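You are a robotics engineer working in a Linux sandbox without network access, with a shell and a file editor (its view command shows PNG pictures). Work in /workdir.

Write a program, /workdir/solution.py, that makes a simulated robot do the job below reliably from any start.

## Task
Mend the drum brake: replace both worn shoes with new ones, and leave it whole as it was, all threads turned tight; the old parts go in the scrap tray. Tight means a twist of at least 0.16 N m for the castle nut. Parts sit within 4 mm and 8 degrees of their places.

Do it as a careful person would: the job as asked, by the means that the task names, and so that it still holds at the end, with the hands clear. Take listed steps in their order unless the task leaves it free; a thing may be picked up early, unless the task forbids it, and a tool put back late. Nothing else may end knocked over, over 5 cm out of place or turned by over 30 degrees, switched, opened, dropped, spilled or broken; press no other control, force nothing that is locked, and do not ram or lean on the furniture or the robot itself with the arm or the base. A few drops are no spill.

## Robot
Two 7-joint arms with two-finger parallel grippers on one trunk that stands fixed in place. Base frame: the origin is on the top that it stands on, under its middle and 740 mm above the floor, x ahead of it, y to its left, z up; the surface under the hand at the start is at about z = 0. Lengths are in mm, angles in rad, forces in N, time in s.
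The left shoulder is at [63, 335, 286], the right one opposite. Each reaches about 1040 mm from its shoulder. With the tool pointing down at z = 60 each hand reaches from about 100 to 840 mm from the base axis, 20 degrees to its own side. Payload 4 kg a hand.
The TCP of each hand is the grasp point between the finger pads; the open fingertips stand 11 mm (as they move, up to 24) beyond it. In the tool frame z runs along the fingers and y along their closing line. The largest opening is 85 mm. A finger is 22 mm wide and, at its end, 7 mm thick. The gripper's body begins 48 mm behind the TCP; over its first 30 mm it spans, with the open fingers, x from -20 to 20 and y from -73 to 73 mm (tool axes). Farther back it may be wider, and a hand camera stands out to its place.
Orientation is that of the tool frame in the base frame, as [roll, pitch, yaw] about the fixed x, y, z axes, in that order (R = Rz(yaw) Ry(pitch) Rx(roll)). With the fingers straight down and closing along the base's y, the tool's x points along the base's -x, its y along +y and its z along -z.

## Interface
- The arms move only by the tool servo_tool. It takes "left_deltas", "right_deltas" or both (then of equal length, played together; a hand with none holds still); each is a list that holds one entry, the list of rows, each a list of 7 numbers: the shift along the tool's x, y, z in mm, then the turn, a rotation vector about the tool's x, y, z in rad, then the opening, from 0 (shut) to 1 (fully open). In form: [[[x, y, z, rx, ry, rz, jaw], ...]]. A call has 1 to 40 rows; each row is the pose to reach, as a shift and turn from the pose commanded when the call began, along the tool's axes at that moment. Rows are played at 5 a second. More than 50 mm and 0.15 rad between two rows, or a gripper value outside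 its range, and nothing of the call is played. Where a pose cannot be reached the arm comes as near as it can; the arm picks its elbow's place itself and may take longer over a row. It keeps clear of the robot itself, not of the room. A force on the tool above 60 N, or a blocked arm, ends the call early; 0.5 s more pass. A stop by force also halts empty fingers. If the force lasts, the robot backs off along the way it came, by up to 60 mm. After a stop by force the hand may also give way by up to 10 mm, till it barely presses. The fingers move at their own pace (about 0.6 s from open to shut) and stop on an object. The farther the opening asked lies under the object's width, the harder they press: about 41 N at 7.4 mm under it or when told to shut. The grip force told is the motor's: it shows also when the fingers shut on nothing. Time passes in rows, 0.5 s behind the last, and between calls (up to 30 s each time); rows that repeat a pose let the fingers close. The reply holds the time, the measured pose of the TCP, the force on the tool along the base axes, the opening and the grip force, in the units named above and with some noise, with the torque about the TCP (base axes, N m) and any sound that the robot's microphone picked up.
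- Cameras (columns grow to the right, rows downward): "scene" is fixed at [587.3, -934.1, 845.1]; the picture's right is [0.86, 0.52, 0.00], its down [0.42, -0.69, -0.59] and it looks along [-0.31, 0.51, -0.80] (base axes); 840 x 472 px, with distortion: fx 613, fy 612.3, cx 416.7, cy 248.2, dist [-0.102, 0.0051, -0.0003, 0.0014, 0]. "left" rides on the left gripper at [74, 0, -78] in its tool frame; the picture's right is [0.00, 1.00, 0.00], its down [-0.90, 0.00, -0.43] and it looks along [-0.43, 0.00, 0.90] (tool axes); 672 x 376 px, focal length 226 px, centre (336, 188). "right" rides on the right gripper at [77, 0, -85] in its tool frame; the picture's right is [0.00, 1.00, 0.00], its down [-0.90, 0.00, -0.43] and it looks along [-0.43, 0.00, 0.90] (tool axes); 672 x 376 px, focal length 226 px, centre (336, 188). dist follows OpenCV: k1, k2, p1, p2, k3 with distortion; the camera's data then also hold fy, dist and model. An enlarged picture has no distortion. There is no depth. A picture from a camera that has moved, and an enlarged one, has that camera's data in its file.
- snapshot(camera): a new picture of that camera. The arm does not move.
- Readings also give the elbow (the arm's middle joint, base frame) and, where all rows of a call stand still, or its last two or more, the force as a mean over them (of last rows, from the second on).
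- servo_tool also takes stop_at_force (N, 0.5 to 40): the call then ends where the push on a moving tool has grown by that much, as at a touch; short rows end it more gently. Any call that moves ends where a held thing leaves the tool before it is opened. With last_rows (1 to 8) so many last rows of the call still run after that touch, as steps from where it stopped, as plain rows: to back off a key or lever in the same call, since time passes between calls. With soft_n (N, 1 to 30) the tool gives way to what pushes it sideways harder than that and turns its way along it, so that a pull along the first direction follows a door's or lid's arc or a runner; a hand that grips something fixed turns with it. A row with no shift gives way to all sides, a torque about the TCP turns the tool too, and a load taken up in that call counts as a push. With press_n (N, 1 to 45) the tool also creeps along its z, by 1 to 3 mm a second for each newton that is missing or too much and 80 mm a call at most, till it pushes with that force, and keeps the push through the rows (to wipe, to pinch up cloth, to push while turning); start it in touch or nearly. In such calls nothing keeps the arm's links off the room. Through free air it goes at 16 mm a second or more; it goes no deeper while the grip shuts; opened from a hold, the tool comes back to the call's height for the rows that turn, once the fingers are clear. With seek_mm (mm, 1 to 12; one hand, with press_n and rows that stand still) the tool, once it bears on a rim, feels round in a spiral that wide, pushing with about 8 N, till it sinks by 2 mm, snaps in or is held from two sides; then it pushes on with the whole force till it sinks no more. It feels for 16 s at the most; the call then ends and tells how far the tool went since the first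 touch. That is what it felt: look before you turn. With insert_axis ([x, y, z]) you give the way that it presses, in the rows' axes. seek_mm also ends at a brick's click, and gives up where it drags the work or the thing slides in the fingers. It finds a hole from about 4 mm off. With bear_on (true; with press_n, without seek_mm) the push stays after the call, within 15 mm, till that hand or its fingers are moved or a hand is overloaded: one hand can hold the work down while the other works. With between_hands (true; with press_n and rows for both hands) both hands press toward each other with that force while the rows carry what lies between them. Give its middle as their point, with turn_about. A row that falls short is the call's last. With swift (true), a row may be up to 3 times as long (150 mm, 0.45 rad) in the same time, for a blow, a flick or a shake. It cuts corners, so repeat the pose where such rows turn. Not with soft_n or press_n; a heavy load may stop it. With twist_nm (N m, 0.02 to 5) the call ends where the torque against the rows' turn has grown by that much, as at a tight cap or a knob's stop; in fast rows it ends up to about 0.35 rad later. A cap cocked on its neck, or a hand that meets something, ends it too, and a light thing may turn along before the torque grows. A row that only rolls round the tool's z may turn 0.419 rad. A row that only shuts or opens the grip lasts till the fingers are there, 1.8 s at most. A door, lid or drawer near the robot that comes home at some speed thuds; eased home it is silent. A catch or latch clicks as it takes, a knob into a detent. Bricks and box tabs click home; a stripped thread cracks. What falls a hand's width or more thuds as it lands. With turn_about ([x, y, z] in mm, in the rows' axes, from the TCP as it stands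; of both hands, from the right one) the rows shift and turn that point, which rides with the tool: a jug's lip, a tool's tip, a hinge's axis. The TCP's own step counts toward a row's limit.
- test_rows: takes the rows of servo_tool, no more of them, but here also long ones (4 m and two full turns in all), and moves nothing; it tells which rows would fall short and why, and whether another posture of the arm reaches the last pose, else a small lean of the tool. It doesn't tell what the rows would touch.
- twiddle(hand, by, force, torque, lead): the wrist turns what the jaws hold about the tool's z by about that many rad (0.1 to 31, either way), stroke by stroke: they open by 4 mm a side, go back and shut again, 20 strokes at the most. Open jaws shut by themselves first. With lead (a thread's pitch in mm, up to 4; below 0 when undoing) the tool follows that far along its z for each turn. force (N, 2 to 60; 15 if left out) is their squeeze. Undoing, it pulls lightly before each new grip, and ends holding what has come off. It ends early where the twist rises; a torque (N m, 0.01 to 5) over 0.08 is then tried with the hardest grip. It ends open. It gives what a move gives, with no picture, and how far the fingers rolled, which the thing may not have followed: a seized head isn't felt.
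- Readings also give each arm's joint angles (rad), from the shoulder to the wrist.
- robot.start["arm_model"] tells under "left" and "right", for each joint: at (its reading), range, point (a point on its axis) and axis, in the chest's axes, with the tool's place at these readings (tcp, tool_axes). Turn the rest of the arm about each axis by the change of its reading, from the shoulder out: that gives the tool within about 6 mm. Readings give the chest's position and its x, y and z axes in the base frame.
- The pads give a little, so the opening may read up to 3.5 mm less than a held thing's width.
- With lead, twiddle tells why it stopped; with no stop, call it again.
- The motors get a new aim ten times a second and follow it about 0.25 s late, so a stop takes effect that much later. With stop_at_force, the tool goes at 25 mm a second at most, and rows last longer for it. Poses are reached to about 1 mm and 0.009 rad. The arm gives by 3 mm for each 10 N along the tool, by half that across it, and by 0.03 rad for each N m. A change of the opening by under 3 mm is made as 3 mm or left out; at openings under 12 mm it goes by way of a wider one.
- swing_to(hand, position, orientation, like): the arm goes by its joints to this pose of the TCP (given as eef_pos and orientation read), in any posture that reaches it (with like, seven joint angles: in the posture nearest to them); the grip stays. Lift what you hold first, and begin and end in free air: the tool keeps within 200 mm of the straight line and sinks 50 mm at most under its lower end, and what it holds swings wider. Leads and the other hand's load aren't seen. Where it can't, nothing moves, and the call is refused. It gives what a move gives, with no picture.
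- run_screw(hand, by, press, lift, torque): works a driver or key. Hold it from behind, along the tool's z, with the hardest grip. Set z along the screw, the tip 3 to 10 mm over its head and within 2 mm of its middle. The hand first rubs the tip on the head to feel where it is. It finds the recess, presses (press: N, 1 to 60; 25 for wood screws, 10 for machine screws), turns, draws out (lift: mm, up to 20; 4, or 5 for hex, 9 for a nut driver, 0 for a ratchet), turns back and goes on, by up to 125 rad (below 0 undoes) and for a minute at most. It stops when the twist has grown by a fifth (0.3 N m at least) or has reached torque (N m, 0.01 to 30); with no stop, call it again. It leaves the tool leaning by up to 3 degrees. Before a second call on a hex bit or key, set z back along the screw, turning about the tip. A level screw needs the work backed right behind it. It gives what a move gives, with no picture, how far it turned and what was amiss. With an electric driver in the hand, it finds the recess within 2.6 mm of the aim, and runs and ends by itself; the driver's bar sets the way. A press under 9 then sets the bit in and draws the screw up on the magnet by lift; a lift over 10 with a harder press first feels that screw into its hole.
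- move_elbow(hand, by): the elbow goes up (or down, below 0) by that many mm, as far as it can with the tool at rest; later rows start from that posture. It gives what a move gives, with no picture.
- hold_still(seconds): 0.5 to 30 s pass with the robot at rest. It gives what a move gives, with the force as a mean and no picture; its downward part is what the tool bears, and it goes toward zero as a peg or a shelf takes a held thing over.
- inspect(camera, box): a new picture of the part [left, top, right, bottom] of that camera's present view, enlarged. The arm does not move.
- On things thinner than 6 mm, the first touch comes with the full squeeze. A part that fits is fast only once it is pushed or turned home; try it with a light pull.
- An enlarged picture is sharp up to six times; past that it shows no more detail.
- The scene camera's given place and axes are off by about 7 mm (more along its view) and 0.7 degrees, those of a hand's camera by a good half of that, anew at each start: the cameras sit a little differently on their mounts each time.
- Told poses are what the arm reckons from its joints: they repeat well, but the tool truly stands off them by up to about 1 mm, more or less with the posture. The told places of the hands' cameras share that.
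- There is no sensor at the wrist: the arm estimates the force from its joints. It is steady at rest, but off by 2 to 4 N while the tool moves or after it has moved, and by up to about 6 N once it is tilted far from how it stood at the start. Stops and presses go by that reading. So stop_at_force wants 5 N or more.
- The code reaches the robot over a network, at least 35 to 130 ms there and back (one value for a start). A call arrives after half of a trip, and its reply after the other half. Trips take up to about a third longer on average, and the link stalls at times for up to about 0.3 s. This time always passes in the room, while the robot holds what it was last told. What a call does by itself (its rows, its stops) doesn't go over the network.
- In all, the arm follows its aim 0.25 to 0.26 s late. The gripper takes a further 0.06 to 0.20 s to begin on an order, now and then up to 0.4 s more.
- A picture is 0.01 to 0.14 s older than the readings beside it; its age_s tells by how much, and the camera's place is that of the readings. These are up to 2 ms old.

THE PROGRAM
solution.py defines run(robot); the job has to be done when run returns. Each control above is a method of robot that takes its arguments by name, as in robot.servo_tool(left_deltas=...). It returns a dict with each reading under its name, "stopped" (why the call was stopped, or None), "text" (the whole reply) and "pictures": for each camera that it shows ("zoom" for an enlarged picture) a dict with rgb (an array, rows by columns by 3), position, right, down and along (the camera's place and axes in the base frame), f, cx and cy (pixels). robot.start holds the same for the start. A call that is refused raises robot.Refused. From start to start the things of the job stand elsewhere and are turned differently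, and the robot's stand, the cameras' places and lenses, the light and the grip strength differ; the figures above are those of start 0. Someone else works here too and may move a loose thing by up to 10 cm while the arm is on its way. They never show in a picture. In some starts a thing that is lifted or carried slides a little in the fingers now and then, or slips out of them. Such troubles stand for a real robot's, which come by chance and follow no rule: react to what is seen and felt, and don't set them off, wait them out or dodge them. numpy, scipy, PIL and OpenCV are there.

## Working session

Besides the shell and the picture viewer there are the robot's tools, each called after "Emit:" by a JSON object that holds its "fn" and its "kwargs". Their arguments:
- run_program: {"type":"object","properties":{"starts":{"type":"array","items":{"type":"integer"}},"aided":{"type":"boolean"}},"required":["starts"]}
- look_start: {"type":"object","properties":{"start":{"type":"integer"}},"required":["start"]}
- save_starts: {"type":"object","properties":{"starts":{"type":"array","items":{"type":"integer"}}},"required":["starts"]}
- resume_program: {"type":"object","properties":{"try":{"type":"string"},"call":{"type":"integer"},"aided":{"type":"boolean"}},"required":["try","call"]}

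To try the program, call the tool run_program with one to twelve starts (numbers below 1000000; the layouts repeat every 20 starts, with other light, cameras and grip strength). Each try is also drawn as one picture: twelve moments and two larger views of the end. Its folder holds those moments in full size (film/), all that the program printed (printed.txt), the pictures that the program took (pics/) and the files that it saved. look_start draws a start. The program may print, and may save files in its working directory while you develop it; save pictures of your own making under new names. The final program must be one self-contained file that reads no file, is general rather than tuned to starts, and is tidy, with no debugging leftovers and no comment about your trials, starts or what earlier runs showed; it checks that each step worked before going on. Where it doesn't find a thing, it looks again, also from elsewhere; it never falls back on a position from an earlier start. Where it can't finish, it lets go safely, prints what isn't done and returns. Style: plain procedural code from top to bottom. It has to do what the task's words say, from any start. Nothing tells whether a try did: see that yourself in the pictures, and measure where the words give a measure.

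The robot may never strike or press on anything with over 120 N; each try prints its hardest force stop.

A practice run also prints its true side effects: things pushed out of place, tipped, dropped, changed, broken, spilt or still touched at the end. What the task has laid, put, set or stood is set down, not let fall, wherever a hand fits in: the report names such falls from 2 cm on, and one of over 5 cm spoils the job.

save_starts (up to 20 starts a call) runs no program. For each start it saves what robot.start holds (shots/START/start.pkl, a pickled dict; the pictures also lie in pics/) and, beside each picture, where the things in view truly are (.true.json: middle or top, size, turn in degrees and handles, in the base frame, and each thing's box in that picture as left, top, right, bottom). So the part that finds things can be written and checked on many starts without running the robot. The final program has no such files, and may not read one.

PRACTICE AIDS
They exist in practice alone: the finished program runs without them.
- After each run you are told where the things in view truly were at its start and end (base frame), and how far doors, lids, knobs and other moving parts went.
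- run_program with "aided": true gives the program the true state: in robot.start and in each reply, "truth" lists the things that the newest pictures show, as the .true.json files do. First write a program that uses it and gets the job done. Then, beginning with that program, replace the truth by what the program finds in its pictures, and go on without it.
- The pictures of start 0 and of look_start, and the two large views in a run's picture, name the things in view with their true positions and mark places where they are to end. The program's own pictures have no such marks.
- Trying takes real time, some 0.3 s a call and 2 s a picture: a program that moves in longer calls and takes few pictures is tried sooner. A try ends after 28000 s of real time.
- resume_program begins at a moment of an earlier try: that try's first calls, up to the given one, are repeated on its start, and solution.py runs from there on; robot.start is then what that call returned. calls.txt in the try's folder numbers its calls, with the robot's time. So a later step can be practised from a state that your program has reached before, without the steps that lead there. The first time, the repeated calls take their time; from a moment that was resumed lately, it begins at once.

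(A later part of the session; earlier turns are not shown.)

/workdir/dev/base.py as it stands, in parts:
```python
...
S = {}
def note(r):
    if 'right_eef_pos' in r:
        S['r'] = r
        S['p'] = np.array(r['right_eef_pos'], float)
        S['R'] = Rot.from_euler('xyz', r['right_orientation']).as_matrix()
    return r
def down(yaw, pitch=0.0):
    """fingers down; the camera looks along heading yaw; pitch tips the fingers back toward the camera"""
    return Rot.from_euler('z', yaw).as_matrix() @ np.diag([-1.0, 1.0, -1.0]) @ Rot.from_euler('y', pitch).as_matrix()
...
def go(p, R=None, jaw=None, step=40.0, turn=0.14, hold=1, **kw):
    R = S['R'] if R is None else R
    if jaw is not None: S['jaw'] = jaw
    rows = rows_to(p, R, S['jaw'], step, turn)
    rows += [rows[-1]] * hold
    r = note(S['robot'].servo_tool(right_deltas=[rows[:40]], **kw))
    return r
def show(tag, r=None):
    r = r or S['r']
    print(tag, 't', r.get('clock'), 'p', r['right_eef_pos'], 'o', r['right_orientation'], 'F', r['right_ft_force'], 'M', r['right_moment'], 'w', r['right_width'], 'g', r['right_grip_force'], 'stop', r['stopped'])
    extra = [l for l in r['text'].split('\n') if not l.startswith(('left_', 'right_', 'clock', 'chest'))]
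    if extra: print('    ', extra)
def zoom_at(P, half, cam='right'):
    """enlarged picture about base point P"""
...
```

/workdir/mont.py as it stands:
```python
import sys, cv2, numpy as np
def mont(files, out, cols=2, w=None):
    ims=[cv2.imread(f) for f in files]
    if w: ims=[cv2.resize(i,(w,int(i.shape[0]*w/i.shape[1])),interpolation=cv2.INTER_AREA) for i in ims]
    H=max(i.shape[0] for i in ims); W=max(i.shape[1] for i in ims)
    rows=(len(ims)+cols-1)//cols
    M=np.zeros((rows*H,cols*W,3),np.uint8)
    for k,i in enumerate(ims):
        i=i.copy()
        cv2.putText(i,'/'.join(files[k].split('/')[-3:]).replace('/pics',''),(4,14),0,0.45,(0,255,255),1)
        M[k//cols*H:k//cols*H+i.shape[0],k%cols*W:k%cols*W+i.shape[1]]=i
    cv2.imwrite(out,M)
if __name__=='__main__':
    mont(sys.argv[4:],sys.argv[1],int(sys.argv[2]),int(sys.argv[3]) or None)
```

```bash
cd /workdir; cat runs/004_start0/calls.txt; cat > dev/e3.py <<'EOF'
def tr(r, *names):
    for t in r.get('truth', []):
        if any(n in t['name'] for n in names): print('      T', t)
def grip(j, n=2):
    S['jaw'] = j
    return note(S['robot'].servo_tool(right_deltas=[[[0, 0, 0, 0, 0, 0, j]] * n]))
def run(robot):
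    S['robot'] = robot; S['jaw'] = 0.0
    note(robot.hold_still(seconds=0.5)); show('start')
    C = np.array([297, -396, 0.0])
    go(C + [0, 0, 200]); show('up')
    tr(zoom_at(S['p'] - [0, 0, 15], 25), 'nut')
    R = down(math.radians(135))
    go(C + [0, 0, 200], R)
    tr(zoom_at(C + [0, 0, 110], 30), 'nut')
    N = np.array([190, -480, 0.0])
    go(N + [0, 0, 200]); go(N + [0, 0, 45]); show('pre')
    go(N + [0, 0, 15], step=5, stop_at_force=6); show('touch')
    grip(0.45); show('open')
    go(S['p'] + [0, 0, 60]); tr(zoom_at(N, 30), 'nut')
    go(N + [0, 0, 190]); go(C + [0, 0, 190], jaw=0.5); go(C + [0, 0, 150])
    tr(zoom_at(C + [0, 0, 110], 25), 'washer')
    go(C + [0, 0, 118], step=5, stop_at_force=6); show('touch hub')
    go(S['p'] + [0, 0, 3]); grip(0.0); show('washer')
    go(C + [0, 0, 180], step=8); show('up')
    tr(zoom_at(C + [0, 0, 130], 45), 'washer')
    N = np.array([235, -525, 0.0])
    go(N + [0, 0, 180]); go(N + [0, 0, 40]); go(N + [0, 0, 15], step=5, stop_at_force=6); show('touch')
    grip(0.5); go(S['p'] + [0, 0, 60]); tr(zoom_at(N, 30), 'washer')
    go(N + [0, 0, 190]); go(C + [0, 0, 190], jaw=0.7); go(C + [0, 0, 150])
    tr(zoom_at(C + [0, 0, 105], 30), 'drum')
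    go(C + [0, 0, 110], step=8, stop_at_force=6); show('at drum')
    grip(0.0); show('drum')
    go(C + [0, 0, 230], step=8, stop_at_force=25); show('lift')
    note(robot.hold_still(seconds=1)); show('weigh')
    tr(robot.snapshot(camera='right'), 'drum')
    N = np.array([420, -390, 0.0])+[30, 0, 0]
    go(N + [0, 0, 230]); go(N + [0, 0, 85]); go(N + [0, 0, 50], step=5, stop_at_force=6); show('touch')
    grip(0.7); go(S['p'] + [0, 0, 130])
    go(C + [0, 0, 190], jaw=1.0)
    tr(zoom_at(C + [0, 0, 60], 75), '')
    for k in (45, 135, 225, 315):
        h = math.radians(k); u = np.array([math.cos(h), math.sin(h), 0])
        go(C + [0, 0, 170] + 30 * u, down(h))
        zoom_at(C + [0, 0, 60], 70)
EOF
cat dev/base.py dev/e3.py > solution.py
```

```text
1 5.0 s servo_tool
2 5.9 s servo_tool
3 7.8 s servo_tool
4 7.8 s inspect
5 82.9 s twiddle
6 82.9 s inspect
7 151.4 s twiddle
8 151.4 s inspect
9 218.2 s twiddle
10 218.2 s inspect
```

Emit:
{"fn": "resume_program", "kwargs": {"try": "004_start0", "call": 10, "aided": true}}

```text
start 0: the program ran to its end; ended at 275 s after 50 calls; force stops 0; side effects: none; picture: runs/005_start0/film.png
truly, at the start (base frame, mm): new brake shoe middle [514.0, -534.0, 14.0], turned -74.0 degrees; new brake shoe middle [381.0, -604.0, 14.0], turned 57.0 degrees; brake drum middle [297.0, -396.0, 74.0], turned -45.0 degrees; thick brass washer middle [297.0, -396.0, 104.0], turned -45.0 degrees; castle nut middle [297.0, -396.0, 114.0], turned -45.0 degrees; scrap tray top [159.0, -138.0, 4.0], turned -45.0 degrees; leaflet middle [519.0, -147.0, 133.0], turned -41.0 degrees
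truly, at the end (base frame, mm): new brake shoe middle [514.0, -534.0, 14.0], turned -74.0 degrees; green return spring middle [275.0, -417.0, 66.0], turned -46.0 degrees; new brake shoe middle [381.0, -604.0, 14.0], turned 57.0 degrees; brake drum middle [340.0, -395.0, 81.0], turned -42.0 degrees; thick brass washer middle [457.0, -497.0, 3.0], turned 80.0 degrees; castle nut middle [457.0, -445.0, 12.0], turned -22.0 degrees; worn shoe middle [319.0, -419.0, 59.0], turned -46.0 degrees; worn shoe middle [274.0, -373.0, 59.0], turned 134.0 degrees; leaflet middle [519.0, -147.0, 133.0], turned -41.0 degrees; scrap tray middle [159.0, -138.0, 18.0], turned -45.0 degrees; cork friction disc middle [658.0, -665.0, 28.0], turned -22.0 degrees; cork friction disc middle [552.0, -771.0, 28.0], turned -36.0 degrees
ight hand out of reach, approached as far as the arm can: row 16 (row 16: joint 6, 7 at its end (1 is at the shoulder); short by 8.0 mm and 0.0 rad)', "right joints allow a turn about the tool's z of: [6.283, 0.0]"]
weigh t 260.7 p [296.4, -395.1, 222.2] o [-3.121, -0.009, -1.691] F [0.2, 0.9, -4.1] M [-0.06, -0.24, -0.07] w 39.6 g 40.7 stop None
      T {'name': 'brake drum', 'centre': [297.0, -395.0, 186.0], 'size': [134.0, 134.0, 54.0], 'yaw': -45.0, 'tilt': 0, 'foot_top_z': [159.0, 214.0], 'handles': [[297.0, -395.0, 204.0]]}
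touch t 263.6 p [315.8, -390.5, 202.7] o [-3.117, -0.014, -1.702] F [-1.0, 0.6, -3.8] M [0.09, -0.31, 0.07] w 39.6 g 40.6 stop None
     ['right hand out of reach, approached as far as the arm can: row 4 (row 4: joint 6, 7 at its end (1 is at the shoulder); short by 6.0 mm and 0.0 rad)', "right joints allow a turn about the tool's z of: [6.283, 0.0]"]
      T {'name': 'new brake shoe', 'centre': [514.0, -534.0, 14.0], 'size': [57.0, 114.0, 27.0], 'yaw': -74.0, 'tilt': 0, 'foot_top_z': [0.0, 27.0]}
      T {'name': 'green return spring', 'centre': [275.0, -417.0, 66.0], 'size': [78.0, 12.0, 12.0], 'yaw': -46.0, 'tilt': 0, 'foot_top_z': [60.0, 72.0]}
      T {'name': 'new brake shoe', 'centre': [381.0, -604.0, 14.0], 'size': [57.0, 114.0, 27.0], 'yaw': 57.0, 'tilt': 0, 'foot_top_z': [0.0, 27.0]}
      T {'name': 'brake drum', 'centre': [340.0, -395.0, 81.0], 'size': [134.0, 134.0, 54.0], 'yaw': -42.0, 'tilt': 46, 'foot_top_z': [-4.0, 166.0], 'handles': [[353.0, -396.0, 94.0]]}
      T {'name': 'thick brass washer', 'centre': [457.0, -497.0, 3.0], 'size': [30.0, 30.0, 6.0], 'yaw': 80.0, 'tilt': 0, 'foot_top_z': [0.0, 6.0]}
      T {'name': 'castle nut', 'centre': [457.0, -445.0, 12.0], 'size': [24.0, 28.0, 15.0], 'yaw': -22.0, 'tilt': 90, 'foot_top_z': [-6.0, 30.0]}
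      T {'name': 'worn shoe', 'centre': [319.0, -419.0, 59.0], 'size': [57.0, 114.0, 27.0], 'yaw': -46.0, 'tilt': 0, 'foot_top_z': [45.0, 72.0]}
      T {'name': 'worn shoe', 'centre': [274.0, -373.0, 59.0], 'size': [57.0, 114.0, 27.0], 'yaw': 134.0, 'tilt': 0, 'foot_top_z': [45.0, 72.0]}
      T {'name': 'scrap tray', 'top': [159.0, -138.0, 4.0], 'size': [164.0, 154.0], 'yaw': -45.0}
      T {'name': 'leaflet', 'centre': [519.0, -147.0, 133.0], 'size': [420.0, 193.0, 265.0], 'yaw': -41.0, 'tilt': 0, 'foot_top_z': [0.0, 265.0]}
      T {'name': 'scrap tray', 'centre': [159.0, -138.0, 18.0], 'size': [170.0, 160.0, 35.0], 'yaw': -45.0, 'tilt': 0, 'foot_top_z': [0.0, 35.0]}
```

```bash
cd /workdir; cut -c1-260 runs/005_start0/printed.txt | head -40; python3 - <<'EOF'
import pickle
s=pickle.load(open('shots/0/start.pkl','rb'))
print(s['arm_model']['right'])
EOF
python3 mont.py tmp/a.png 3 560 $(ls runs/005_start0/pics/*_zoom.png | tail -n 12)
```

```text
start t 219.3 p [296.6, -395.6, 146.1] o [3.133, 0.007, 2.527] F [1.1, 0.2, -0.7] M [-0.02, 0.28, -0.06] w 24.1 g 41.0 stop None
up t 220.4 p [297.2, -396.1, 201.1] o [3.133, 0.007, 2.527] F [0.5, 0.3, -1.1] M [-0.01, 0.01, -0.13] w 24.1 g 40.6 stop None
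     ["right joints allow a turn about the tool's z of: [5.76, -0.175]"]
      T {'name': 'castle nut', 'centre': [298.0, -396.0, 184.0], 'size': [24.0, 28.0, 15.0], 'yaw': 115.0, 'tilt': 2, 'foot_top_z': [176.0, 192.0]}
      T {'name': 'castle nut', 'centre': [296.0, -394.0, 183.0], 'size': [24.0, 28.0, 15.0], 'yaw': -125.0, 'tilt': 1, 'foot_top_z': [175.0, 190.0]}
pre t 229.6 p [248.9, -429.0, 148.7] o [3.141, 0.002, -1.665] F [-0.2, -0.7, 1.6] M [0.05, -0.2, 0.0] w 24.1 g 40.9 stop None
     ["right hand out of reach, approached as far as the arm can: row 2 (row 2: the arm would meet the robot's body; short by 16.0 mm and 0.0 rad)", "right joints allow a turn about the tool's z of: [6.283, 0.0]"]
touch t 230.3 p [249.1, -429.0, 148.8] o [-3.14, 0.002, -1.665] F [-0.3, -0.8, 1.7] M [0.07, -0.21, 0.0] w 24.1 g 41.0 stop None
     ["right hand out of reach, approached as far as the arm can: row 1 (row 1: the arm would meet the robot's body; short by 4.0 mm and 0.0 rad)", "right joints allow a turn about the tool's z of: [6.283, 0.0]"]
open t 231.5 p [249.1, -429.0, 148.7] o [3.141, 0.002, -1.665] F [-0.2, -0.4, 2.0] M [0.02, -0.21, 0.0] w 38.2 g 0.0 stop None
     ["right joints allow a turn about the tool's z of: [6.283, 0.0]"]
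      T {'name': 'castle nut', 'centre': [244.0, -428.0, 88.0], 'size': [24.0, 28.0, 15.0], 'yaw': -155.0, 'tilt': 0, 'foot_top_z': [80.0, 95.0]}
      T {'name': 'thick brass washer', 'centre': [297.0, -396.0, 104.0], 'size': [30.0, 30.0, 6.0], 'yaw': -45.0, 'tilt': 0, 'foot_top_z': [101.0, 107.0]}
touch hub t 237.8 p [297.2, -396.3, 118.5] o [-3.133, 0.0, -1.674] F [1.9, 0.5, 2.1] M [0.01, 0.34, -0.07] w 43.2 g 0.0 stop None
     ["right joints allow a turn about the tool's z of: [6.283, 0.0]"]
washer t 240.6 p [297.3, -396.4, 124.7] o [-3.136, -0.002, -1.676] F [0.0, -0.1, 8.1] M [0.1, 0.28, -0.11] w 29.5 g 40.2 stop None
     ["right joints allow a turn about the tool's z of: [6.283, 0.0]"]
up t 242.7 p [296.9, -395.5, 176.9] o [-3.133, -0.002, -1.675] F [0.0, -0.4, -1.6] M [0.12, 0.07, -0.02] w 29.5 g 40.2 stop None
     ["right joints allow a turn about the tool's z of: [6.283, 0.0]"]
      T {'name': 'thick brass washer', 'centre': [297.0, -395.0, 156.0], 'size': [30.0, 30.0, 6.0], 'yaw': -45.0, 'tilt': 0, 'foot_top_z': [153.0, 159.0]}
touch t 245.4 p [283.2, -413.6, 161.4] o [-3.128, -0.007, -1.682] F [0.4, 0.6, 1.6] M [0.09, 0.1, 0.11] w 29.5 g 40.4 stop None
     ['right hand out of reach, approached as far as the arm can: row 3 (row 3: joint 6, 7 at its end (1 is at the shoulder); short by 6.0 mm and 0.0 rad)', "right joints allow a turn about the tool's z of: [6.283, 0.0]"]
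      T {'name': 'thick brass washer', 'centre': [276.0, -425.0, 85.0], 'size': [30.0, 30.0, 6.0], 'yaw': -13.0, 'tilt': 172, 'foot_top_z': [80.0, 91.0]}
      T {'name': 'brake drum', 'centre': [297.0, -396.0, 74.0], 'size': [134.0, 134.0, 54.0], 'yaw': -45.0, 'tilt': 0, 'foot_top_z': [47.0, 101.0], 'handles': [[297.0, -396.0, 92.0]]}
at drum t 252.6 p [296.5, -395.7, 109.5] o [-3.122, -0.012, -1.682] F [0.9, 0.6, 1.4] M [0.06, 0.05, -0.07] w 59.8 g 0.0 stop None
     ["right joints allow a turn about the tool's z of: [6.283, 0.0]"]
drum t 253.9 p [297.1, -395.6, 109.9] o [-3.121, -0.01, -1.682] F [0.9, 0.2, 1.0] M [0.07, 0.05, -0.18] w 39.6 g 41.0 stop None
     ["right joints allow a turn about the tool's z of: [6.283, 0.0]"]
lift t 259.2 p [296.3, -395.1, 222.3] o [-3.121, -0.009, -1.691] F [0.1, 0.7, -4.0] M [-0.04, -0.25, -0.06] w 39.6 g 40.8 stop None
     ['right hand out of reach, approached as far as the arm can: row 16 (row 16: joint 6, 7 at its end (1 is at the shoulder); short by 8.0 mm and 0.0 rad)', "right joints allow a turn about the tool's z of: [6.283, 0.0]"]
weigh t 260.7 p [296.4, -395.1, 222.2] o [-3.121, -0.009, -1.691] F [0.2, 0.9, -4.1] M [-0.06, -0.24, -0.07] w 39.6 g 40.7 stop None
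      T {'name': 'brake drum', 'centre': [297.0, -395.0, 186.0], 'size': [134.0, 134.0, 54.0], 'yaw': -45.0, 'tilt': 0, 'foot_top_z': [159.0, 214.0], 'handles': [[297.0, -395.0, 204.0]]}
touch t 263.6 p [315.8, -390.5, 202.7] o [-3.117, -0.014, -1.702] F [-1.0, 0.6, -3.8] M [0.09, -0.31, 0.07] w 39.6 g 40.6 stop None
     ['right hand out of reach, approached as far as the arm can: row 4 (row 4: joint 6, 7 at its end (1 is at the shoulder); short by 6.0 mm and 0.0 rad)', "right joints allow a turn about the tool's z of: [6.283, 0.0]"]
      T {'name': 'new brake shoe', 'centre': [514.0, -534.0, 14.0], 'size': [57.0, 114.0, 27.0], 'yaw': -74.0, 'tilt': 0, 'foot_top_z': [0.0, 27.0]}
      T {'name': 'green return spring', 'centre': [275.0, -417.0, 66.0], 'size': [78.0, 12.0, 12.0], 'yaw': -46.0, 'tilt': 0, 'foot_top_z': [60.0, 72.0]}
      T {'name': 'new brake shoe', 'centre': [381.0, -604.0, 14.0], 'size': [57.0, 114.0, 27.0], 'yaw': 57.0, 'tilt': 0, 'foot_top_z': [0.0, 27.0]}
      T {'name': 'brake drum', 'centre': [340.0, -395.0, 81.0], 'size': [134.0, 134.0, 54.0], 'yaw': -42.0, 'tilt': 46, 'foot_top_z': [-4.0, 166.0], 'handles': [[353.0, -396.0, 94.0]]}
      T {'name': 'thick brass washer', 'centre': [457.0, -497.0, 3.0], 'size': [30.0, 30.0, 6.0], 'yaw': 80.0, 'tilt': 0, 'foot_top_z': [0.0, 6.0]}
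      T {'name': 'castle nut', 'centre': [457.0, -445.0, 12.0], 'size': [24.0, 28.0, 15.0], 'yaw': -22.0, 'tilt': 90, 'foot_top_z': [-6.0, 30.0]}
{'at': [0.44401, 0.2159, 1.0732, 1.48388, -0.18954, 1.55317, -2.51938], 'range': [[-3.05433, 3.05433], [-2.19911, 2.19911], [-3.05433, 3.05433], [0.03491, 2.53073], [-3.05433, 3.05433], [-2.04204, 2.04204], [-3.05433, 3.05433]], 'point': [[60.0, -330.0, -128.3], [62.3, -334.9, 0.0], [105.7, -321.3, 205.5], [150.1, -296.8, 409.8], [323.0, -413.2, 405.1], [409.1, -474.8, 403.3], [409.3, -474.7, 235.8]], 'axis': [[0.0, 0.0, 1.0], [-0.4296, 0.903, 0.0], [-0.1934, -0.092, -0.9768], [0.57, 0.7998, -0.1882], [-0.8123, 0.583, 0.0171], [0.5831, 0.8124, 0.0001], [-0.0005, 0.0002, 1.0]], 'slides': [False, False, False, False, False, False, False], 'tcp': [409.4, -474.8, 93.8], 'tool_axes': [[-1.0, 0.0003, -0.0005], [0.0003, 1.0, -0.0002], [0.0005, -0.0002, -1.0]]}
```

View /workdir/tmp/a.png

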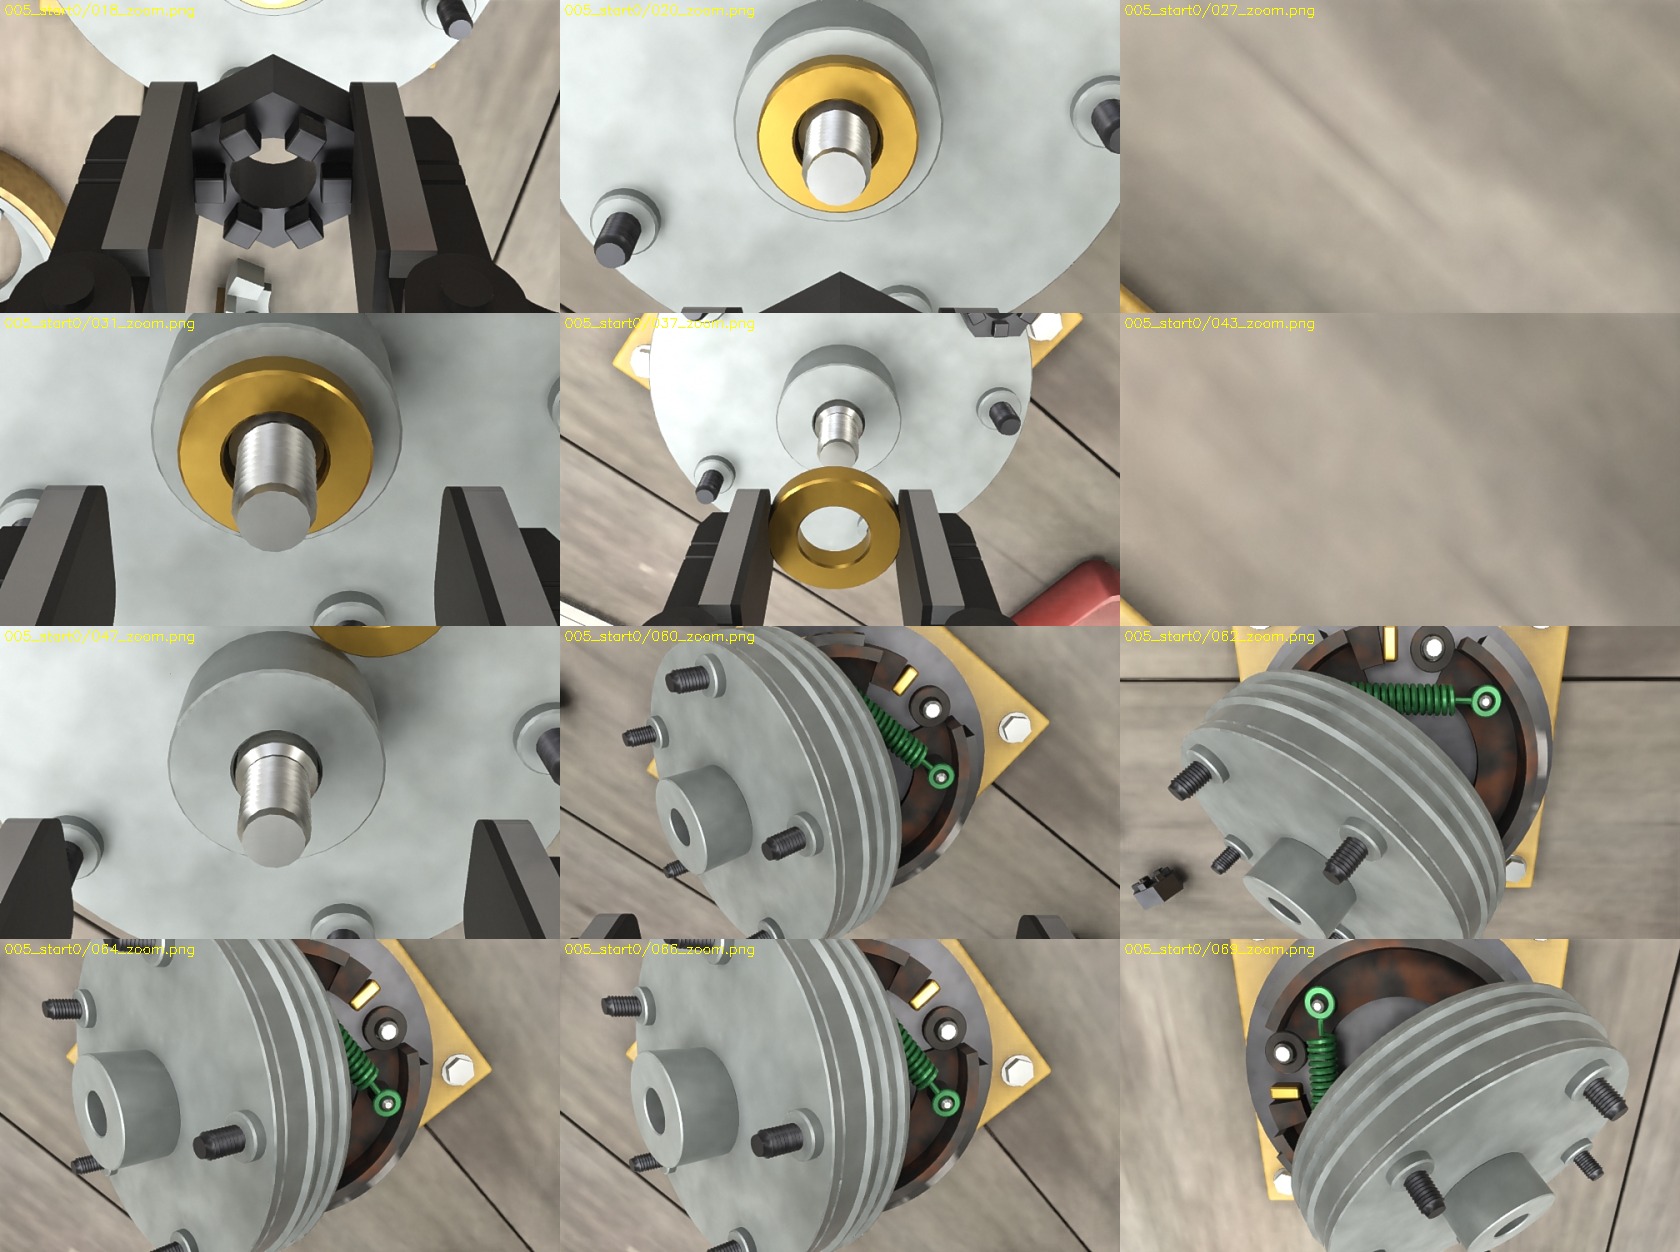

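```bash
cd /workdir; cat > dev/base.py <<'EOF'
import math
import numpy as np
import cv2
from scipy.spatial.transform import Rotation as Rot

S = {}
rad = math.radians
FLIP = np.diag([-1.0, 1.0, -1.0])
def frame(h, pitch=0.0, roll=0.0):
    """fingers down; the camera looks along heading h (deg); pitch>0 tips the fingers back toward the camera"""
    return Rot.from_euler('z', rad(h)).as_matrix() @ FLIP @ Rot.from_euler('YX', [rad(pitch), rad(roll)]).as_matrix()
def angles(R, near):
    M = R @ FLIP
    h, p, r = np.degrees(Rot.from_matrix(M).as_euler('ZYX'))
    return np.array([h + 360 * round((near - h) / 360), p, -r])
def azim(p):
    return math.degrees(math.atan2(p[1] + 330, p[0] - 60))
def unwrap(h, p):
    a = azim(p)
    return a + (h - a) % 360
def note(r):
    if 'right_eef_pos' in r:
        S['r'] = r
        S['p'] = np.array(r['right_eef_pos'], float)
        S['R'] = Rot.from_euler('xyz', r['right_orientation']).as_matrix()
        S['a'] = angles(S['R'], azim(S['p']) + 180 + math.degrees(r['right_joint angles'][6]))
    return r
def resync():
    S['cp'], S['ca'] = S['p'].copy(), S['a'].copy()
def go(p=None, h=None, pitch=None, roll=None, jaw=None, step=40.0, turn=8.0, hold=1, strict=True, **kw):
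    p = S['cp'] if p is None else np.asarray(p, float)
    a = np.array([c if v is None else v for v, c in zip((h, pitch, roll), S['ca'])], float)
    if jaw is not None: S['jaw'] = jaw
    p0, a0 = S['cp'].copy(), S['ca'].copy()
    n = max(1, math.ceil(np.linalg.norm(p - p0) / step), math.ceil(np.linalg.norm(a - a0) / turn))
    ts = [k / n for k in range(1, n + 1)] + [1.0] * hold
    per = max(1, min(38, int(170 / max(1e-6, np.linalg.norm(a - a0) / n))))
    while ts:
        part, ts = (ts, []) if len(ts) <= per + 2 else (ts[:per], ts[per:])
        R0 = frame(*S['ca'])
        rows = [[*map(float, R0.T @ (p0 + t * (p - p0) - S['cp'])), *map(float, Rot.from_matrix(R0.T @ frame(*(a0 + t * (a - a0)))).as_rotvec()), float(S['jaw'])] for t in part]
        r = note(S['robot'].servo_tool(right_deltas=[rows], **kw))
        S['cp'], S['ca'] = p0 + part[-1] * (p - p0), a0 + part[-1] * (a - a0)
        if r['stopped'] or 'out of reach' in r['text'] or 'press_n' in kw or 'soft_n' in kw:
            resync()
            if 'out of reach' in r['text'] and strict:
                show('SHORT'); raise RuntimeError('short')
            break
    return r
def grip(j, n=2):
    S['jaw'] = j
    return note(S['robot'].servo_tool(right_deltas=[[[0, 0, 0, 0, 0, 0, j]] * n]))
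def show(tag, r=None):
    r = r or S['r']
    print(tag, 't', r.get('clock'), 'p', r['right_eef_pos'], 'a', S['a'].round(1), 'err', (S['p'] - S['cp']).round(1), (S['a'] - S['ca']).round(1), 'F', r['right_ft_force'], 'w', r['right_width'], 'g', r['right_grip_force'], 'stop', r['stopped'])
    extra = [l for l in r['text'].split('\n') if not l.startswith(('left_', 'right_', 'clock', 'chest', 'right joints'))]
    if extra: print('    ', extra)
def tr(r, *names):
    for t in r.get('truth', []):
        if any(n in t['name'] for n in names): print('      T', t['name'], t.get('centre'), t['size'], 'yaw', t['yaw'], 'tilt', t.get('tilt'), t.get('foot_top_z'), t.get('handles', ''))
    return r
def zoom_at(P, half, cam='right'):
    """enlarged picture about base point P"""
    R, p = S['R'], S['p']
    c = p + R @ np.array([77, 0, -85.0])
    al = R @ np.array([-0.4305, 0, 0.9026]); dn = R @ np.array([-0.9026, 0, -0.4305]); rt = R[:, 1]
    v = np.asarray(P, float) - c
    u = 336 + 226.1 * (v @ rt) / (v @ al); w = 188 + 226.1 * (v @ dn) / (v @ al)
    h = 226.1 * half / (v @ al)
    box = [max(0, u - h * 672 / 376), max(0, w - h), min(672, u + h * 672 / 376), min(376, w + h)]
    return S['robot'].inspect(camera=cam, box=[int(round(b)) for b in box])
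def begin(robot, jaw=None):
    S['robot'] = robot
    note(robot.start if 'right_eef_pos' in robot.start else robot.hold_still(seconds=0.5))
    resync()
    S['jaw'] = min(1.0, S['r']['right_width'] / 85.0) if jaw is None else jaw
def U(h):
    return np.array([math.cos(rad(h)), math.sin(rad(h)), 0.0])
Z = np.array([0, 0, 1.0])
EOF
python3 - <<'EOF'
exec(open('/workdir/dev/base.py').read())
print(angles(frame(100,20,10),90))
EOF
cat > dev/e3.py <<'EOF'
def run(robot):
    begin(robot, 0.0); show('start')
    C = np.array([297, -396, 0.0])
    go(C + [0, 0, 200], pitch=0, roll=0); show('up')
    go(h=135); show('turned')
    N = np.array([190, -480, 0.0])
    go(N + [0, 0, 200]); go(N + [0, 0, 45]); show('pre')
    go(N + [0, 0, 15], step=5, stop_at_force=6); show('touch')
    grip(0.45); show('open')
    go(S['cp'] + [0, 0, 60]); show('up'); tr(zoom_at(N, 30), 'nut')
    go(N + [0, 0, 190]); go(C + [0, 0, 190], jaw=0.5); go(C + [0, 0, 150]); show('above')
    go(C + [0, 0, 118], step=5, stop_at_force=6); show('touch hub')
    go(S['cp'] + [0, 0, 4]); grip(0.0); show('washer')
    go(C + [0, 0, 180], step=8); show('up')
    N = np.array([235, -525, 0.0])
    go(N + [0, 0, 180]); go(N + [0, 0, 40]); go(N + [0, 0, 15], step=5, stop_at_force=6); show('touch')
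    grip(0.5); go(S['cp'] + [0, 0, 60]); tr(zoom_at(N, 30), 'washer')
    go(N + [0, 0, 190]); go(C + [0, 0, 190], jaw=0.7); go(C + [0, 0, 150])
    go(C + [0, 0, 108], step=8, stop_at_force=6); show('at drum')
    grip(0.0); show('drum')
    go(C + [0, 0, 220], step=8, stop_at_force=25); show('lift')
    N = np.array([455, -410, 0.0])
    go(N + [0, 0, 220]); go(N + [0, 0, 85]); go(N + [0, 0, 50], step=5, stop_at_force=6); show('touch')
    grip(0.7); go(S['cp'] + [0, 0, 130])
    go(C + [0, 0, 190], jaw=1.0)
    for h in (45, 135, 225, 315):
        go(C + [0, 0, 160] + 20 * U(h), h); show('view')
        r = zoom_at(C + [0, 0, 60], 65)
    tr(r, 'spring', 'worn', 'drum')
    robot.inspect(camera='scene', box=[355, 190, 495, 310])
    go(C + [0, 0, 170] + 80 * U(135), 135, pitch=25); show('view')
    r = zoom_at(C + [0, 0, 60], 65)
EOF
cat dev/base.py dev/e3.py > solution.py
```

```text
[100.  20.  10.]
```

Emit:
{"fn": "resume_program", "kwargs": {"try": "004_start0", "call": 10, "aided": true}}

```text
start 0: the program crashed; ended at 233 s after 5 calls; force stops 0; side effects: br nut is still touched; picture: runs/006_start0/film.png
truly, at the start (base frame, mm): new brake shoe middle [514.0, -534.0, 14.0], turned -74.0 degrees; new brake shoe middle [381.0, -604.0, 14.0], turned 57.0 degrees; brake drum middle [297.0, -396.0, 74.0], turned -45.0 degrees; thick brass washer middle [297.0, -396.0, 104.0], turned -45.0 degrees; castle nut middle [297.0, -396.0, 114.0], turned -45.0 degrees; scrap tray top [159.0, -138.0, 4.0], turned -45.0 degrees; leaflet middle [519.0, -147.0, 133.0], turned -41.0 degrees
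truly, at the end (base frame, mm): new brake shoe middle [514.0, -534.0, 14.0], turned -74.0 degrees; new brake shoe middle [381.0, -604.0, 14.0], turned 57.0 degrees; brake drum middle [297.0, -396.0, 74.0], turned -45.0 degrees; thick brass washer middle [297.0, -396.0, 104.0], turned -45.0 degrees; castle nut middle [191.0, -482.0, 77.0], turned -75.0 degrees; scrap tray top [159.0, -138.0, 4.0], turned -45.0 degrees; leaflet middle [519.0, -147.0, 133.0], turned -41.0 degrees; scrap tray middle [159.0, -138.0, 18.0], turned -45.0 degrees
start t 218.2 p [296.6, -395.5, 146.1] a [324.8  -0.4  -0.5] err [0. 0. 0.] [0. 0. 0.] F [1.2, 0.2, -0.5] w 24.1 g 41.2 stop None
     ['3.92 times; it has an f, cx and cy of its own']
up t 219.4 p [296.8, -395.8, 200.4] a [ 3.248e+02 -2.000e-01 -1.000e-01] err [-0.2  0.2  0.4] [ 0.  -0.2 -0.1] F [0.2, 0.4, -0.9] w 24.1 g 41.3 stop None
turned t 225.5 p [296.8, -396.5, 200.1] a [ 1.352e+02 -2.000e-01  1.000e-01] err [-0.2 -0.5  0.1] [ 0.2 -0.2  0.1] F [-0.1, 0.2, 0.5] w 24.1 g 41.0 stop None
SHORT t 232.6 p [191.2, -482.2, 94.8] a [ 1.352e+02 -3.000e-01  1.000e-01] err [0. 0. 0.] [0. 0. 0.] F [-0.3, 2.7, 1.6] w 24.1 g 40.3 stop None
     ['right hand out of reach, approached as far as the arm can: row 3 (row 3: joint 4 at its end (1 is at the shoulder); short by 11.0 mm and 0.0 rad)']
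Traceback (most recent call last):
  File "solution.py", line 86, in run
    go(N + [0, 0, 200]); go(N + [0, 0, 45]); show('pre')
                         ~~^^^^^^^^^^^^^^^^
  File "solution.py", line 47, in go
    show('SHORT'); raise RuntimeError('short')
                   ^^^^^^^^^^^^^^^^^^^^^^^^^^^
RuntimeError: short
```

```bash
cd /workdir; cat > dev/ortho.py <<'EOF'
import pickle, numpy as np, cv2
def project(pic, P):
    v = np.asarray(P, float) - pic['position']
    z = v @ pic['along']; x = v @ pic['right'] / z; y = v @ pic['down'] / z
    if 'dist' in pic:
        k1, k2, p1, p2, k3 = pic['dist']; r2 = x*x + y*y
        g = 1 + r2*(k1 + r2*(k2 + r2*k3))
        x, y = x*g + 2*p1*x*y + p2*(r2 + 2*x*x), y*g + p1*(r2 + 2*y*y) + 2*p2*x*y
    return np.stack([pic['cx'] + pic['f']*x, pic['cy'] + pic.get('fy', pic['f'])*y], -1)
def ortho(pic, x0, x1, y0, y1, res, z=0):
    xs = np.arange(x0, x1, res); ys = np.arange(y1, y0, -res)
    X, Y = np.meshgrid(xs, ys)
    uv = project(pic, np.stack([X, Y, np.full_like(X, z)], -1)).astype(np.float32)
    return cv2.remap(pic['rgb'], uv[..., 0], uv[..., 1], cv2.INTER_LINEAR)
if __name__ == '__main__':
    ims = []
    for i in (4, 8, 11, 14, 18, 19):
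        s = pickle.load(open(f'shots/{i}/start.pkl', 'rb'))
        im = ortho(s['pictures']['scene'], -50., 900., -950., 100., 1.6)[..., ::-1].copy()
        f = lambda x, y: (int((x + 50) / 1.6), int((100 - y) / 1.6))
        for r in (240, 700): cv2.circle(im, f(60, -330), int(r / 1.6), (0, 255, 0), 1)
        for x in range(0, 900, 100):
            for y in range(-900, 100, 100): cv2.circle(im, f(x, y), 2, (255, 0, 0), -1)
        cv2.putText(im, str(i), (5, 20), 0, 0.7, (0, 255, 255), 2)
        ims.append(im)
    cv2.imwrite('tmp/a.png', np.vstack([np.hstack(ims[:3]), np.hstack(ims[3:])]))
EOF
python3 dev/ortho.py
sed -i 's/np.array(\[190, -480, 0.0\])/np.array([290, -535, 0.0])/; s/np.array(\[235, -525, 0.0\])/np.array([370, -500, 0.0])/' dev/e3.py; sed -i 's/^import cv2$/import cv2\nnp.set_printoptions(suppress=True, linewidth=200)/' dev/base.py; cat dev/base.py dev/e3.py > solution.py
```

```text
(no output)
```

View /workdir/tmp/a.png

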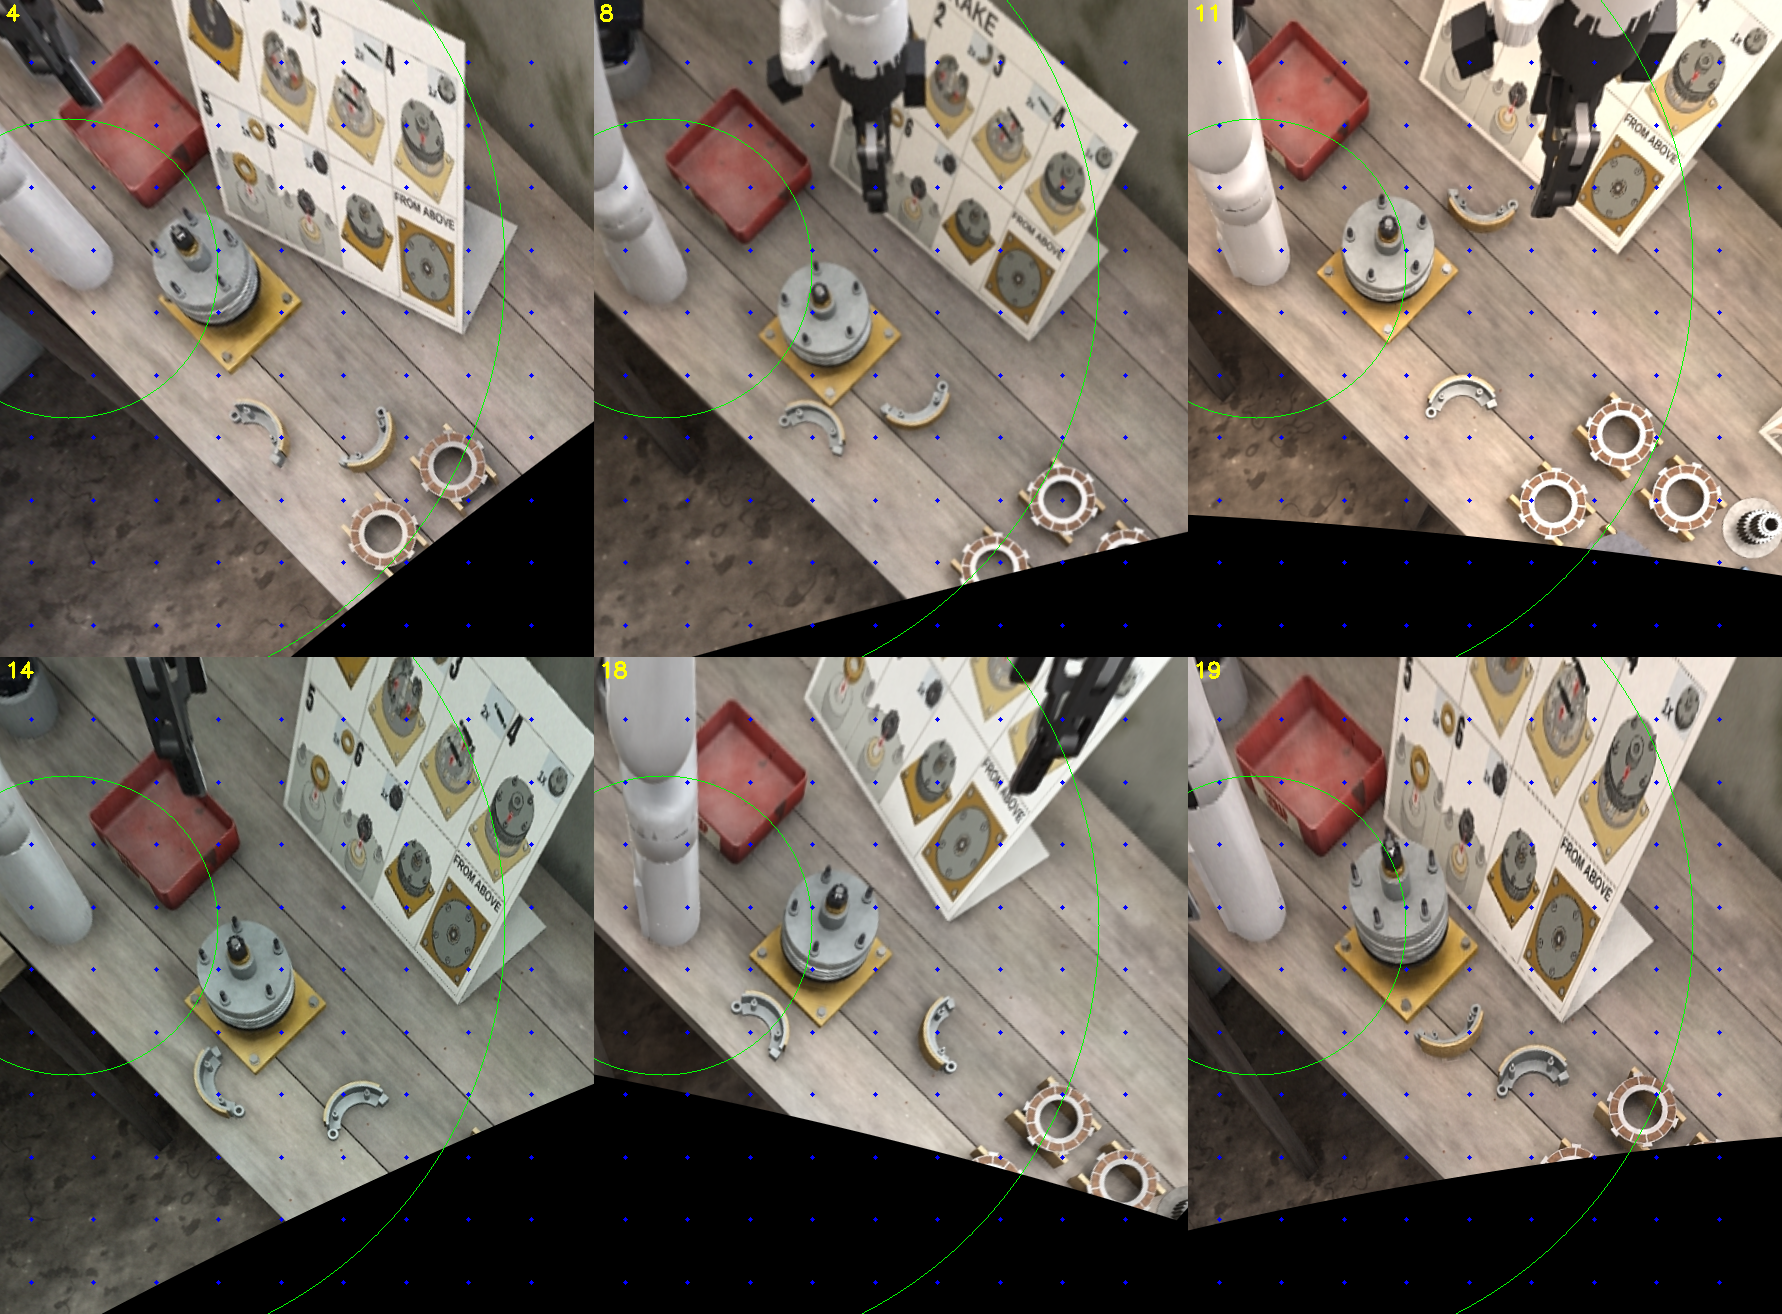

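Emit:
{"fn": "resume_program", "kwargs": {"try": "004_start0", "call": 10, "aided": true}}

```text
start 0: the program crashed; ended at 290 s after 44 calls; force stops 0; side effects: none; picture: runs/007_start0/film.png
truly, at the start (base frame, mm): new brake shoe middle [514.0, -534.0, 14.0], turned -74.0 degrees; new brake shoe middle [381.0, -604.0, 14.0], turned 57.0 degrees; brake drum middle [297.0, -396.0, 74.0], turned -45.0 degrees; thick brass washer middle [297.0, -396.0, 104.0], turned -45.0 degrees; castle nut middle [297.0, -396.0, 114.0], turned -45.0 degrees; scrap tray top [159.0, -138.0, 4.0], turned -45.0 degrees; leaflet middle [519.0, -147.0, 133.0], turned -41.0 degrees
truly, at the end (base frame, mm): new brake shoe middle [514.0, -534.0, 14.0], turned -74.0 degrees; green return spring middle [276.0, -417.0, 66.0], turned -45.0 degrees; new brake shoe middle [381.0, -604.0, 14.0], turned 57.0 degrees; green return spring middle [318.0, -375.0, 66.0], turned -45.0 degrees; brake drum middle [454.0, -407.0, 36.0], turned -45.0 degrees; thick brass washer middle [370.0, -500.0, 3.0], turned -45.0 degrees; castle nut middle [290.0, -535.0, 8.0], turned -75.0 degrees; worn shoe middle [321.0, -419.0, 59.0], turned -45.0 degrees; worn shoe middle [273.0, -373.0, 59.0], turned 135.0 degrees; scrap tray top [159.0, -138.0, 4.0], turned -45.0 degrees; scrap tray middle [159.0, -138.0, 18.0], turned -45.0 degrees; leaflet middle [519.0, -147.0, 133.0], turned -41.0 degrees
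ft t 263.5 p [296.4, -396.1, 220.1] a [135.2   0.    0. ] err [-0.6 -0.1  0.1] [0.  0.1 0. ] F [0.0, 0.5, -6.1] w 40.0 g 40.6 stop None
touch t 268.1 p [455.2, -410.2, 70.2] a [135.2  -0.1   0. ] err [0. 0. 0.] [0. 0. 0.] F [-0.4, 0.9, -1.1] w 40.0 g 40.9 stop stopped in row 5 (right hand): the force on the tool changed by as much as was asked; the commanded pose now lies on the row's line, as far along as the tool got
     ["stopped in row 5 (right hand): the force on the tool changed by as much as was asked; the commanded pose now lies on the row's line, as far along as the tool got"]
view t 275.7 p [311.0, -382.2, 159.5] a [44.9  0.   0. ] err [-0.1 -0.3 -0.5] [-0.1  0.1  0. ] F [-0.5, 0.0, -0.2] w 85.3 g 0.1 stop None
view t 278.9 p [282.2, -382.3, 159.3] a [135.   -0.1  -0. ] err [-0.7 -0.4 -0.7] [ 0.   0.  -0.1] F [1.9, 0.2, 0.7] w 85.3 g 0.0 stop None
view t 282.1 p [282.6, -409.9, 160.2] a [225.    0.1   0.1] err [-0.3  0.2  0.2] [-0.   0.2  0.1] F [0.3, 1.1, 0.3] w 85.3 g 0.1 stop None
view t 285.3 p [311.2, -410.1, 159.5] a [315.    0.   -0.2] err [ 0.1  0.  -0.5] [-0.   0.1 -0.2] F [-1.3, -0.6, -0.3] w 85.3 g 0.0 stop None
      T green return spring [276.0, -417.0, 66.0] [78.0, 12.0, 12.0] yaw -45.0 tilt 0 [60.0, 72.0] 
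      T green return spring [318.0, -375.0, 66.0] [78.0, 12.0, 12.0] yaw -45.0 tilt 0 [60.0, 72.0] 
      T brake drum [454.0, -407.0, 36.0] [134.0, 134.0, 54.0] yaw -45.0 tilt 7 [-3.0, 74.0] [[456.0, -408.0, 54.0]]
      T worn shoe [321.0, -419.0, 59.0] [57.0, 114.0, 27.0] yaw -45.0 tilt 0 [45.0, 72.0] 
      T worn shoe [273.0, -373.0, 59.0] [57.0, 114.0, 27.0] yaw 135.0 tilt 0 [45.0, 72.0] 
SHORT t 289.7 p [268.7, -367.7, 165.5] a [206.8  14.7  -0.1] err [0. 0. 0.] [0. 0. 0.] F [-0.6, 0.9, -0.2] w 85.3 g 0.0 stop None
     ['right hand out of reach, approached as far as the arm can: row 15 (row 15: joint 4 at its end (1 is at the shoulder); short by 6.0 mm and 0.157 rad)']
Traceback (most recent call last):
  File "solution.py", line 111, in run
    go(C + [0, 0, 170] + 80 * U(135), 135, pitch=25); show('view')
    ~~^^^^^^^^^^^^^^^^^^^^^^^^^^^^^^^^^^^^^^^^^^^^^^
  File "solution.py", line 48, in go
    show('SHORT'); raise RuntimeError('short')
                   ^^^^^^^^^^^^^^^^^^^^^^^^^^^
RuntimeError: short
```

```bash
cd /workdir; cut -c1-200 runs/007_start0/printed.txt | grep -v "^     \[" | head -18; python3 mont.py tmp/a.png 2 0 $(ls runs/007_start0/pics/*_zoom.png | tail -n 5)
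```

```text
start t 218.2 p [296.6, -395.5, 146.1] a [324.8  -0.4  -0.5] err [0. 0. 0.] [0. 0. 0.] F [1.2, 0.2, -0.5] w 24.1 g 41.2 stop None
up t 219.4 p [296.8, -395.8, 200.4] a [324.8  -0.2  -0.1] err [-0.2  0.2  0.4] [ 0.  -0.2 -0.1] F [0.2, 0.4, -0.9] w 24.1 g 41.3 stop None
turned t 225.5 p [296.8, -396.5, 200.1] a [135.2  -0.2   0.1] err [-0.2 -0.5  0.1] [ 0.2 -0.2  0.1] F [-0.1, 0.2, 0.5] w 24.1 g 41.0 stop None
pre t 228.6 p [290.1, -534.8, 45.2] a [135.2  -0.2  -0. ] err [0.1 0.2 0.2] [ 0.2 -0.2 -0. ] F [0.0, 0.3, 0.2] w 24.1 g 40.3 stop None
touch t 230.3 p [290.1, -535.2, 24.5] a [135.2  -0.2   0.1] err [0. 0. 0.] [0. 0. 0.] F [-1.5, -0.3, 1.9] w 24.1 g 41.2 stop stopped in row 6 (right hand): the force on the tool changed by as much as 
open t 231.5 p [290.1, -535.1, 24.5] a [135.2  -0.2  -0. ] err [0.  0.1 0. ] [ 0.   0.  -0.1] F [-1.4, -0.4, 1.2] w 38.2 g 0.0 stop None
up t 232.6 p [290.2, -534.8, 84.7] a [135.2  -0.1   0.1] err [0.1 0.4 0.2] [ 0.   0.1 -0. ] F [0.0, 1.2, 0.0] w 38.2 g 0.0 stop None
      T castle nut [290.0, -535.0, 8.0] [24.0, 28.0, 15.0] yaw -75.0 tilt 0 [0.0, 15.0] 
above t 236.5 p [296.5, -395.5, 150.1] a [135.2  -0.2   0. ] err [-0.5  0.5  0.1] [ 0.  -0.1 -0.1] F [0.1, 0.4, 1.7] w 43.2 g 0.0 stop None
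touch hub t 238.7 p [297.0, -395.5, 118.0] a [135.2  -0.1   0.1] err [0.  0.5 0. ] [ 0.   0.1 -0. ] F [1.5, 0.5, 1.5] w 43.2 g 0.0 stop None
washer t 241.0 p [297.6, -395.7, 124.8] a [135.2   0.    0. ] err [0.6 0.3 2.8] [ 0.   0.2 -0.1] F [0.4, 0.4, 6.7] w 29.9 g 40.9 stop None
up t 243.3 p [297.1, -395.7, 180.1] a [135.2   0.    0. ] err [0.1 0.3 0.1] [ 0.   0.2 -0.1] F [0.2, 0.2, -1.6] w 29.9 g 40.9 stop None
touch t 248.0 p [370.2, -499.5, 23.6] a [135.2  -0.1   0. ] err [0. 0. 0.] [0. 0. 0.] F [0.0, 0.9, 2.2] w 29.9 g 40.3 stop stopped in row 5 (right hand): the force on the tool changed by as much as wa
      T thick brass washer [370.0, -500.0, 3.0] [30.0, 30.0, 6.0] yaw -45.0 tilt 0 [0.0, 6.0] 
at drum t 256.6 p [296.7, -395.7, 107.7] a [135.2  -0.1   0. ] err [-0.3  0.3 -0.3] [0. 0. 0.] F [0.2, 0.1, 1.1] w 59.8 g 0.0 stop None
drum t 258.3 p [296.7, -395.8, 107.8] a [135.2   0.    0. ] err [-0.3  0.2 -0.2] [0.  0.1 0. ] F [0.2, -0.1, 1.2] w 40.0 g 40.7 stop None
lift t 263.5 p [296.4, -396.1, 220.1] a [135.2   0.    0. ] err [-0.6 -0.1  0.1] [0.  0.1 0. ] F [0.0, 0.5, -6.1] w 40.0 g 40.6 stop None
touch t 268.1 p [455.2, -410.2, 70.2] a [135.2  -0.1   0. ] err [0. 0. 0.] [0. 0. 0.] F [-0.4, 0.9, -1.1] w 40.0 g 40.9 stop stopped in row 5 (right hand): the force on the tool changed by as much as 
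```

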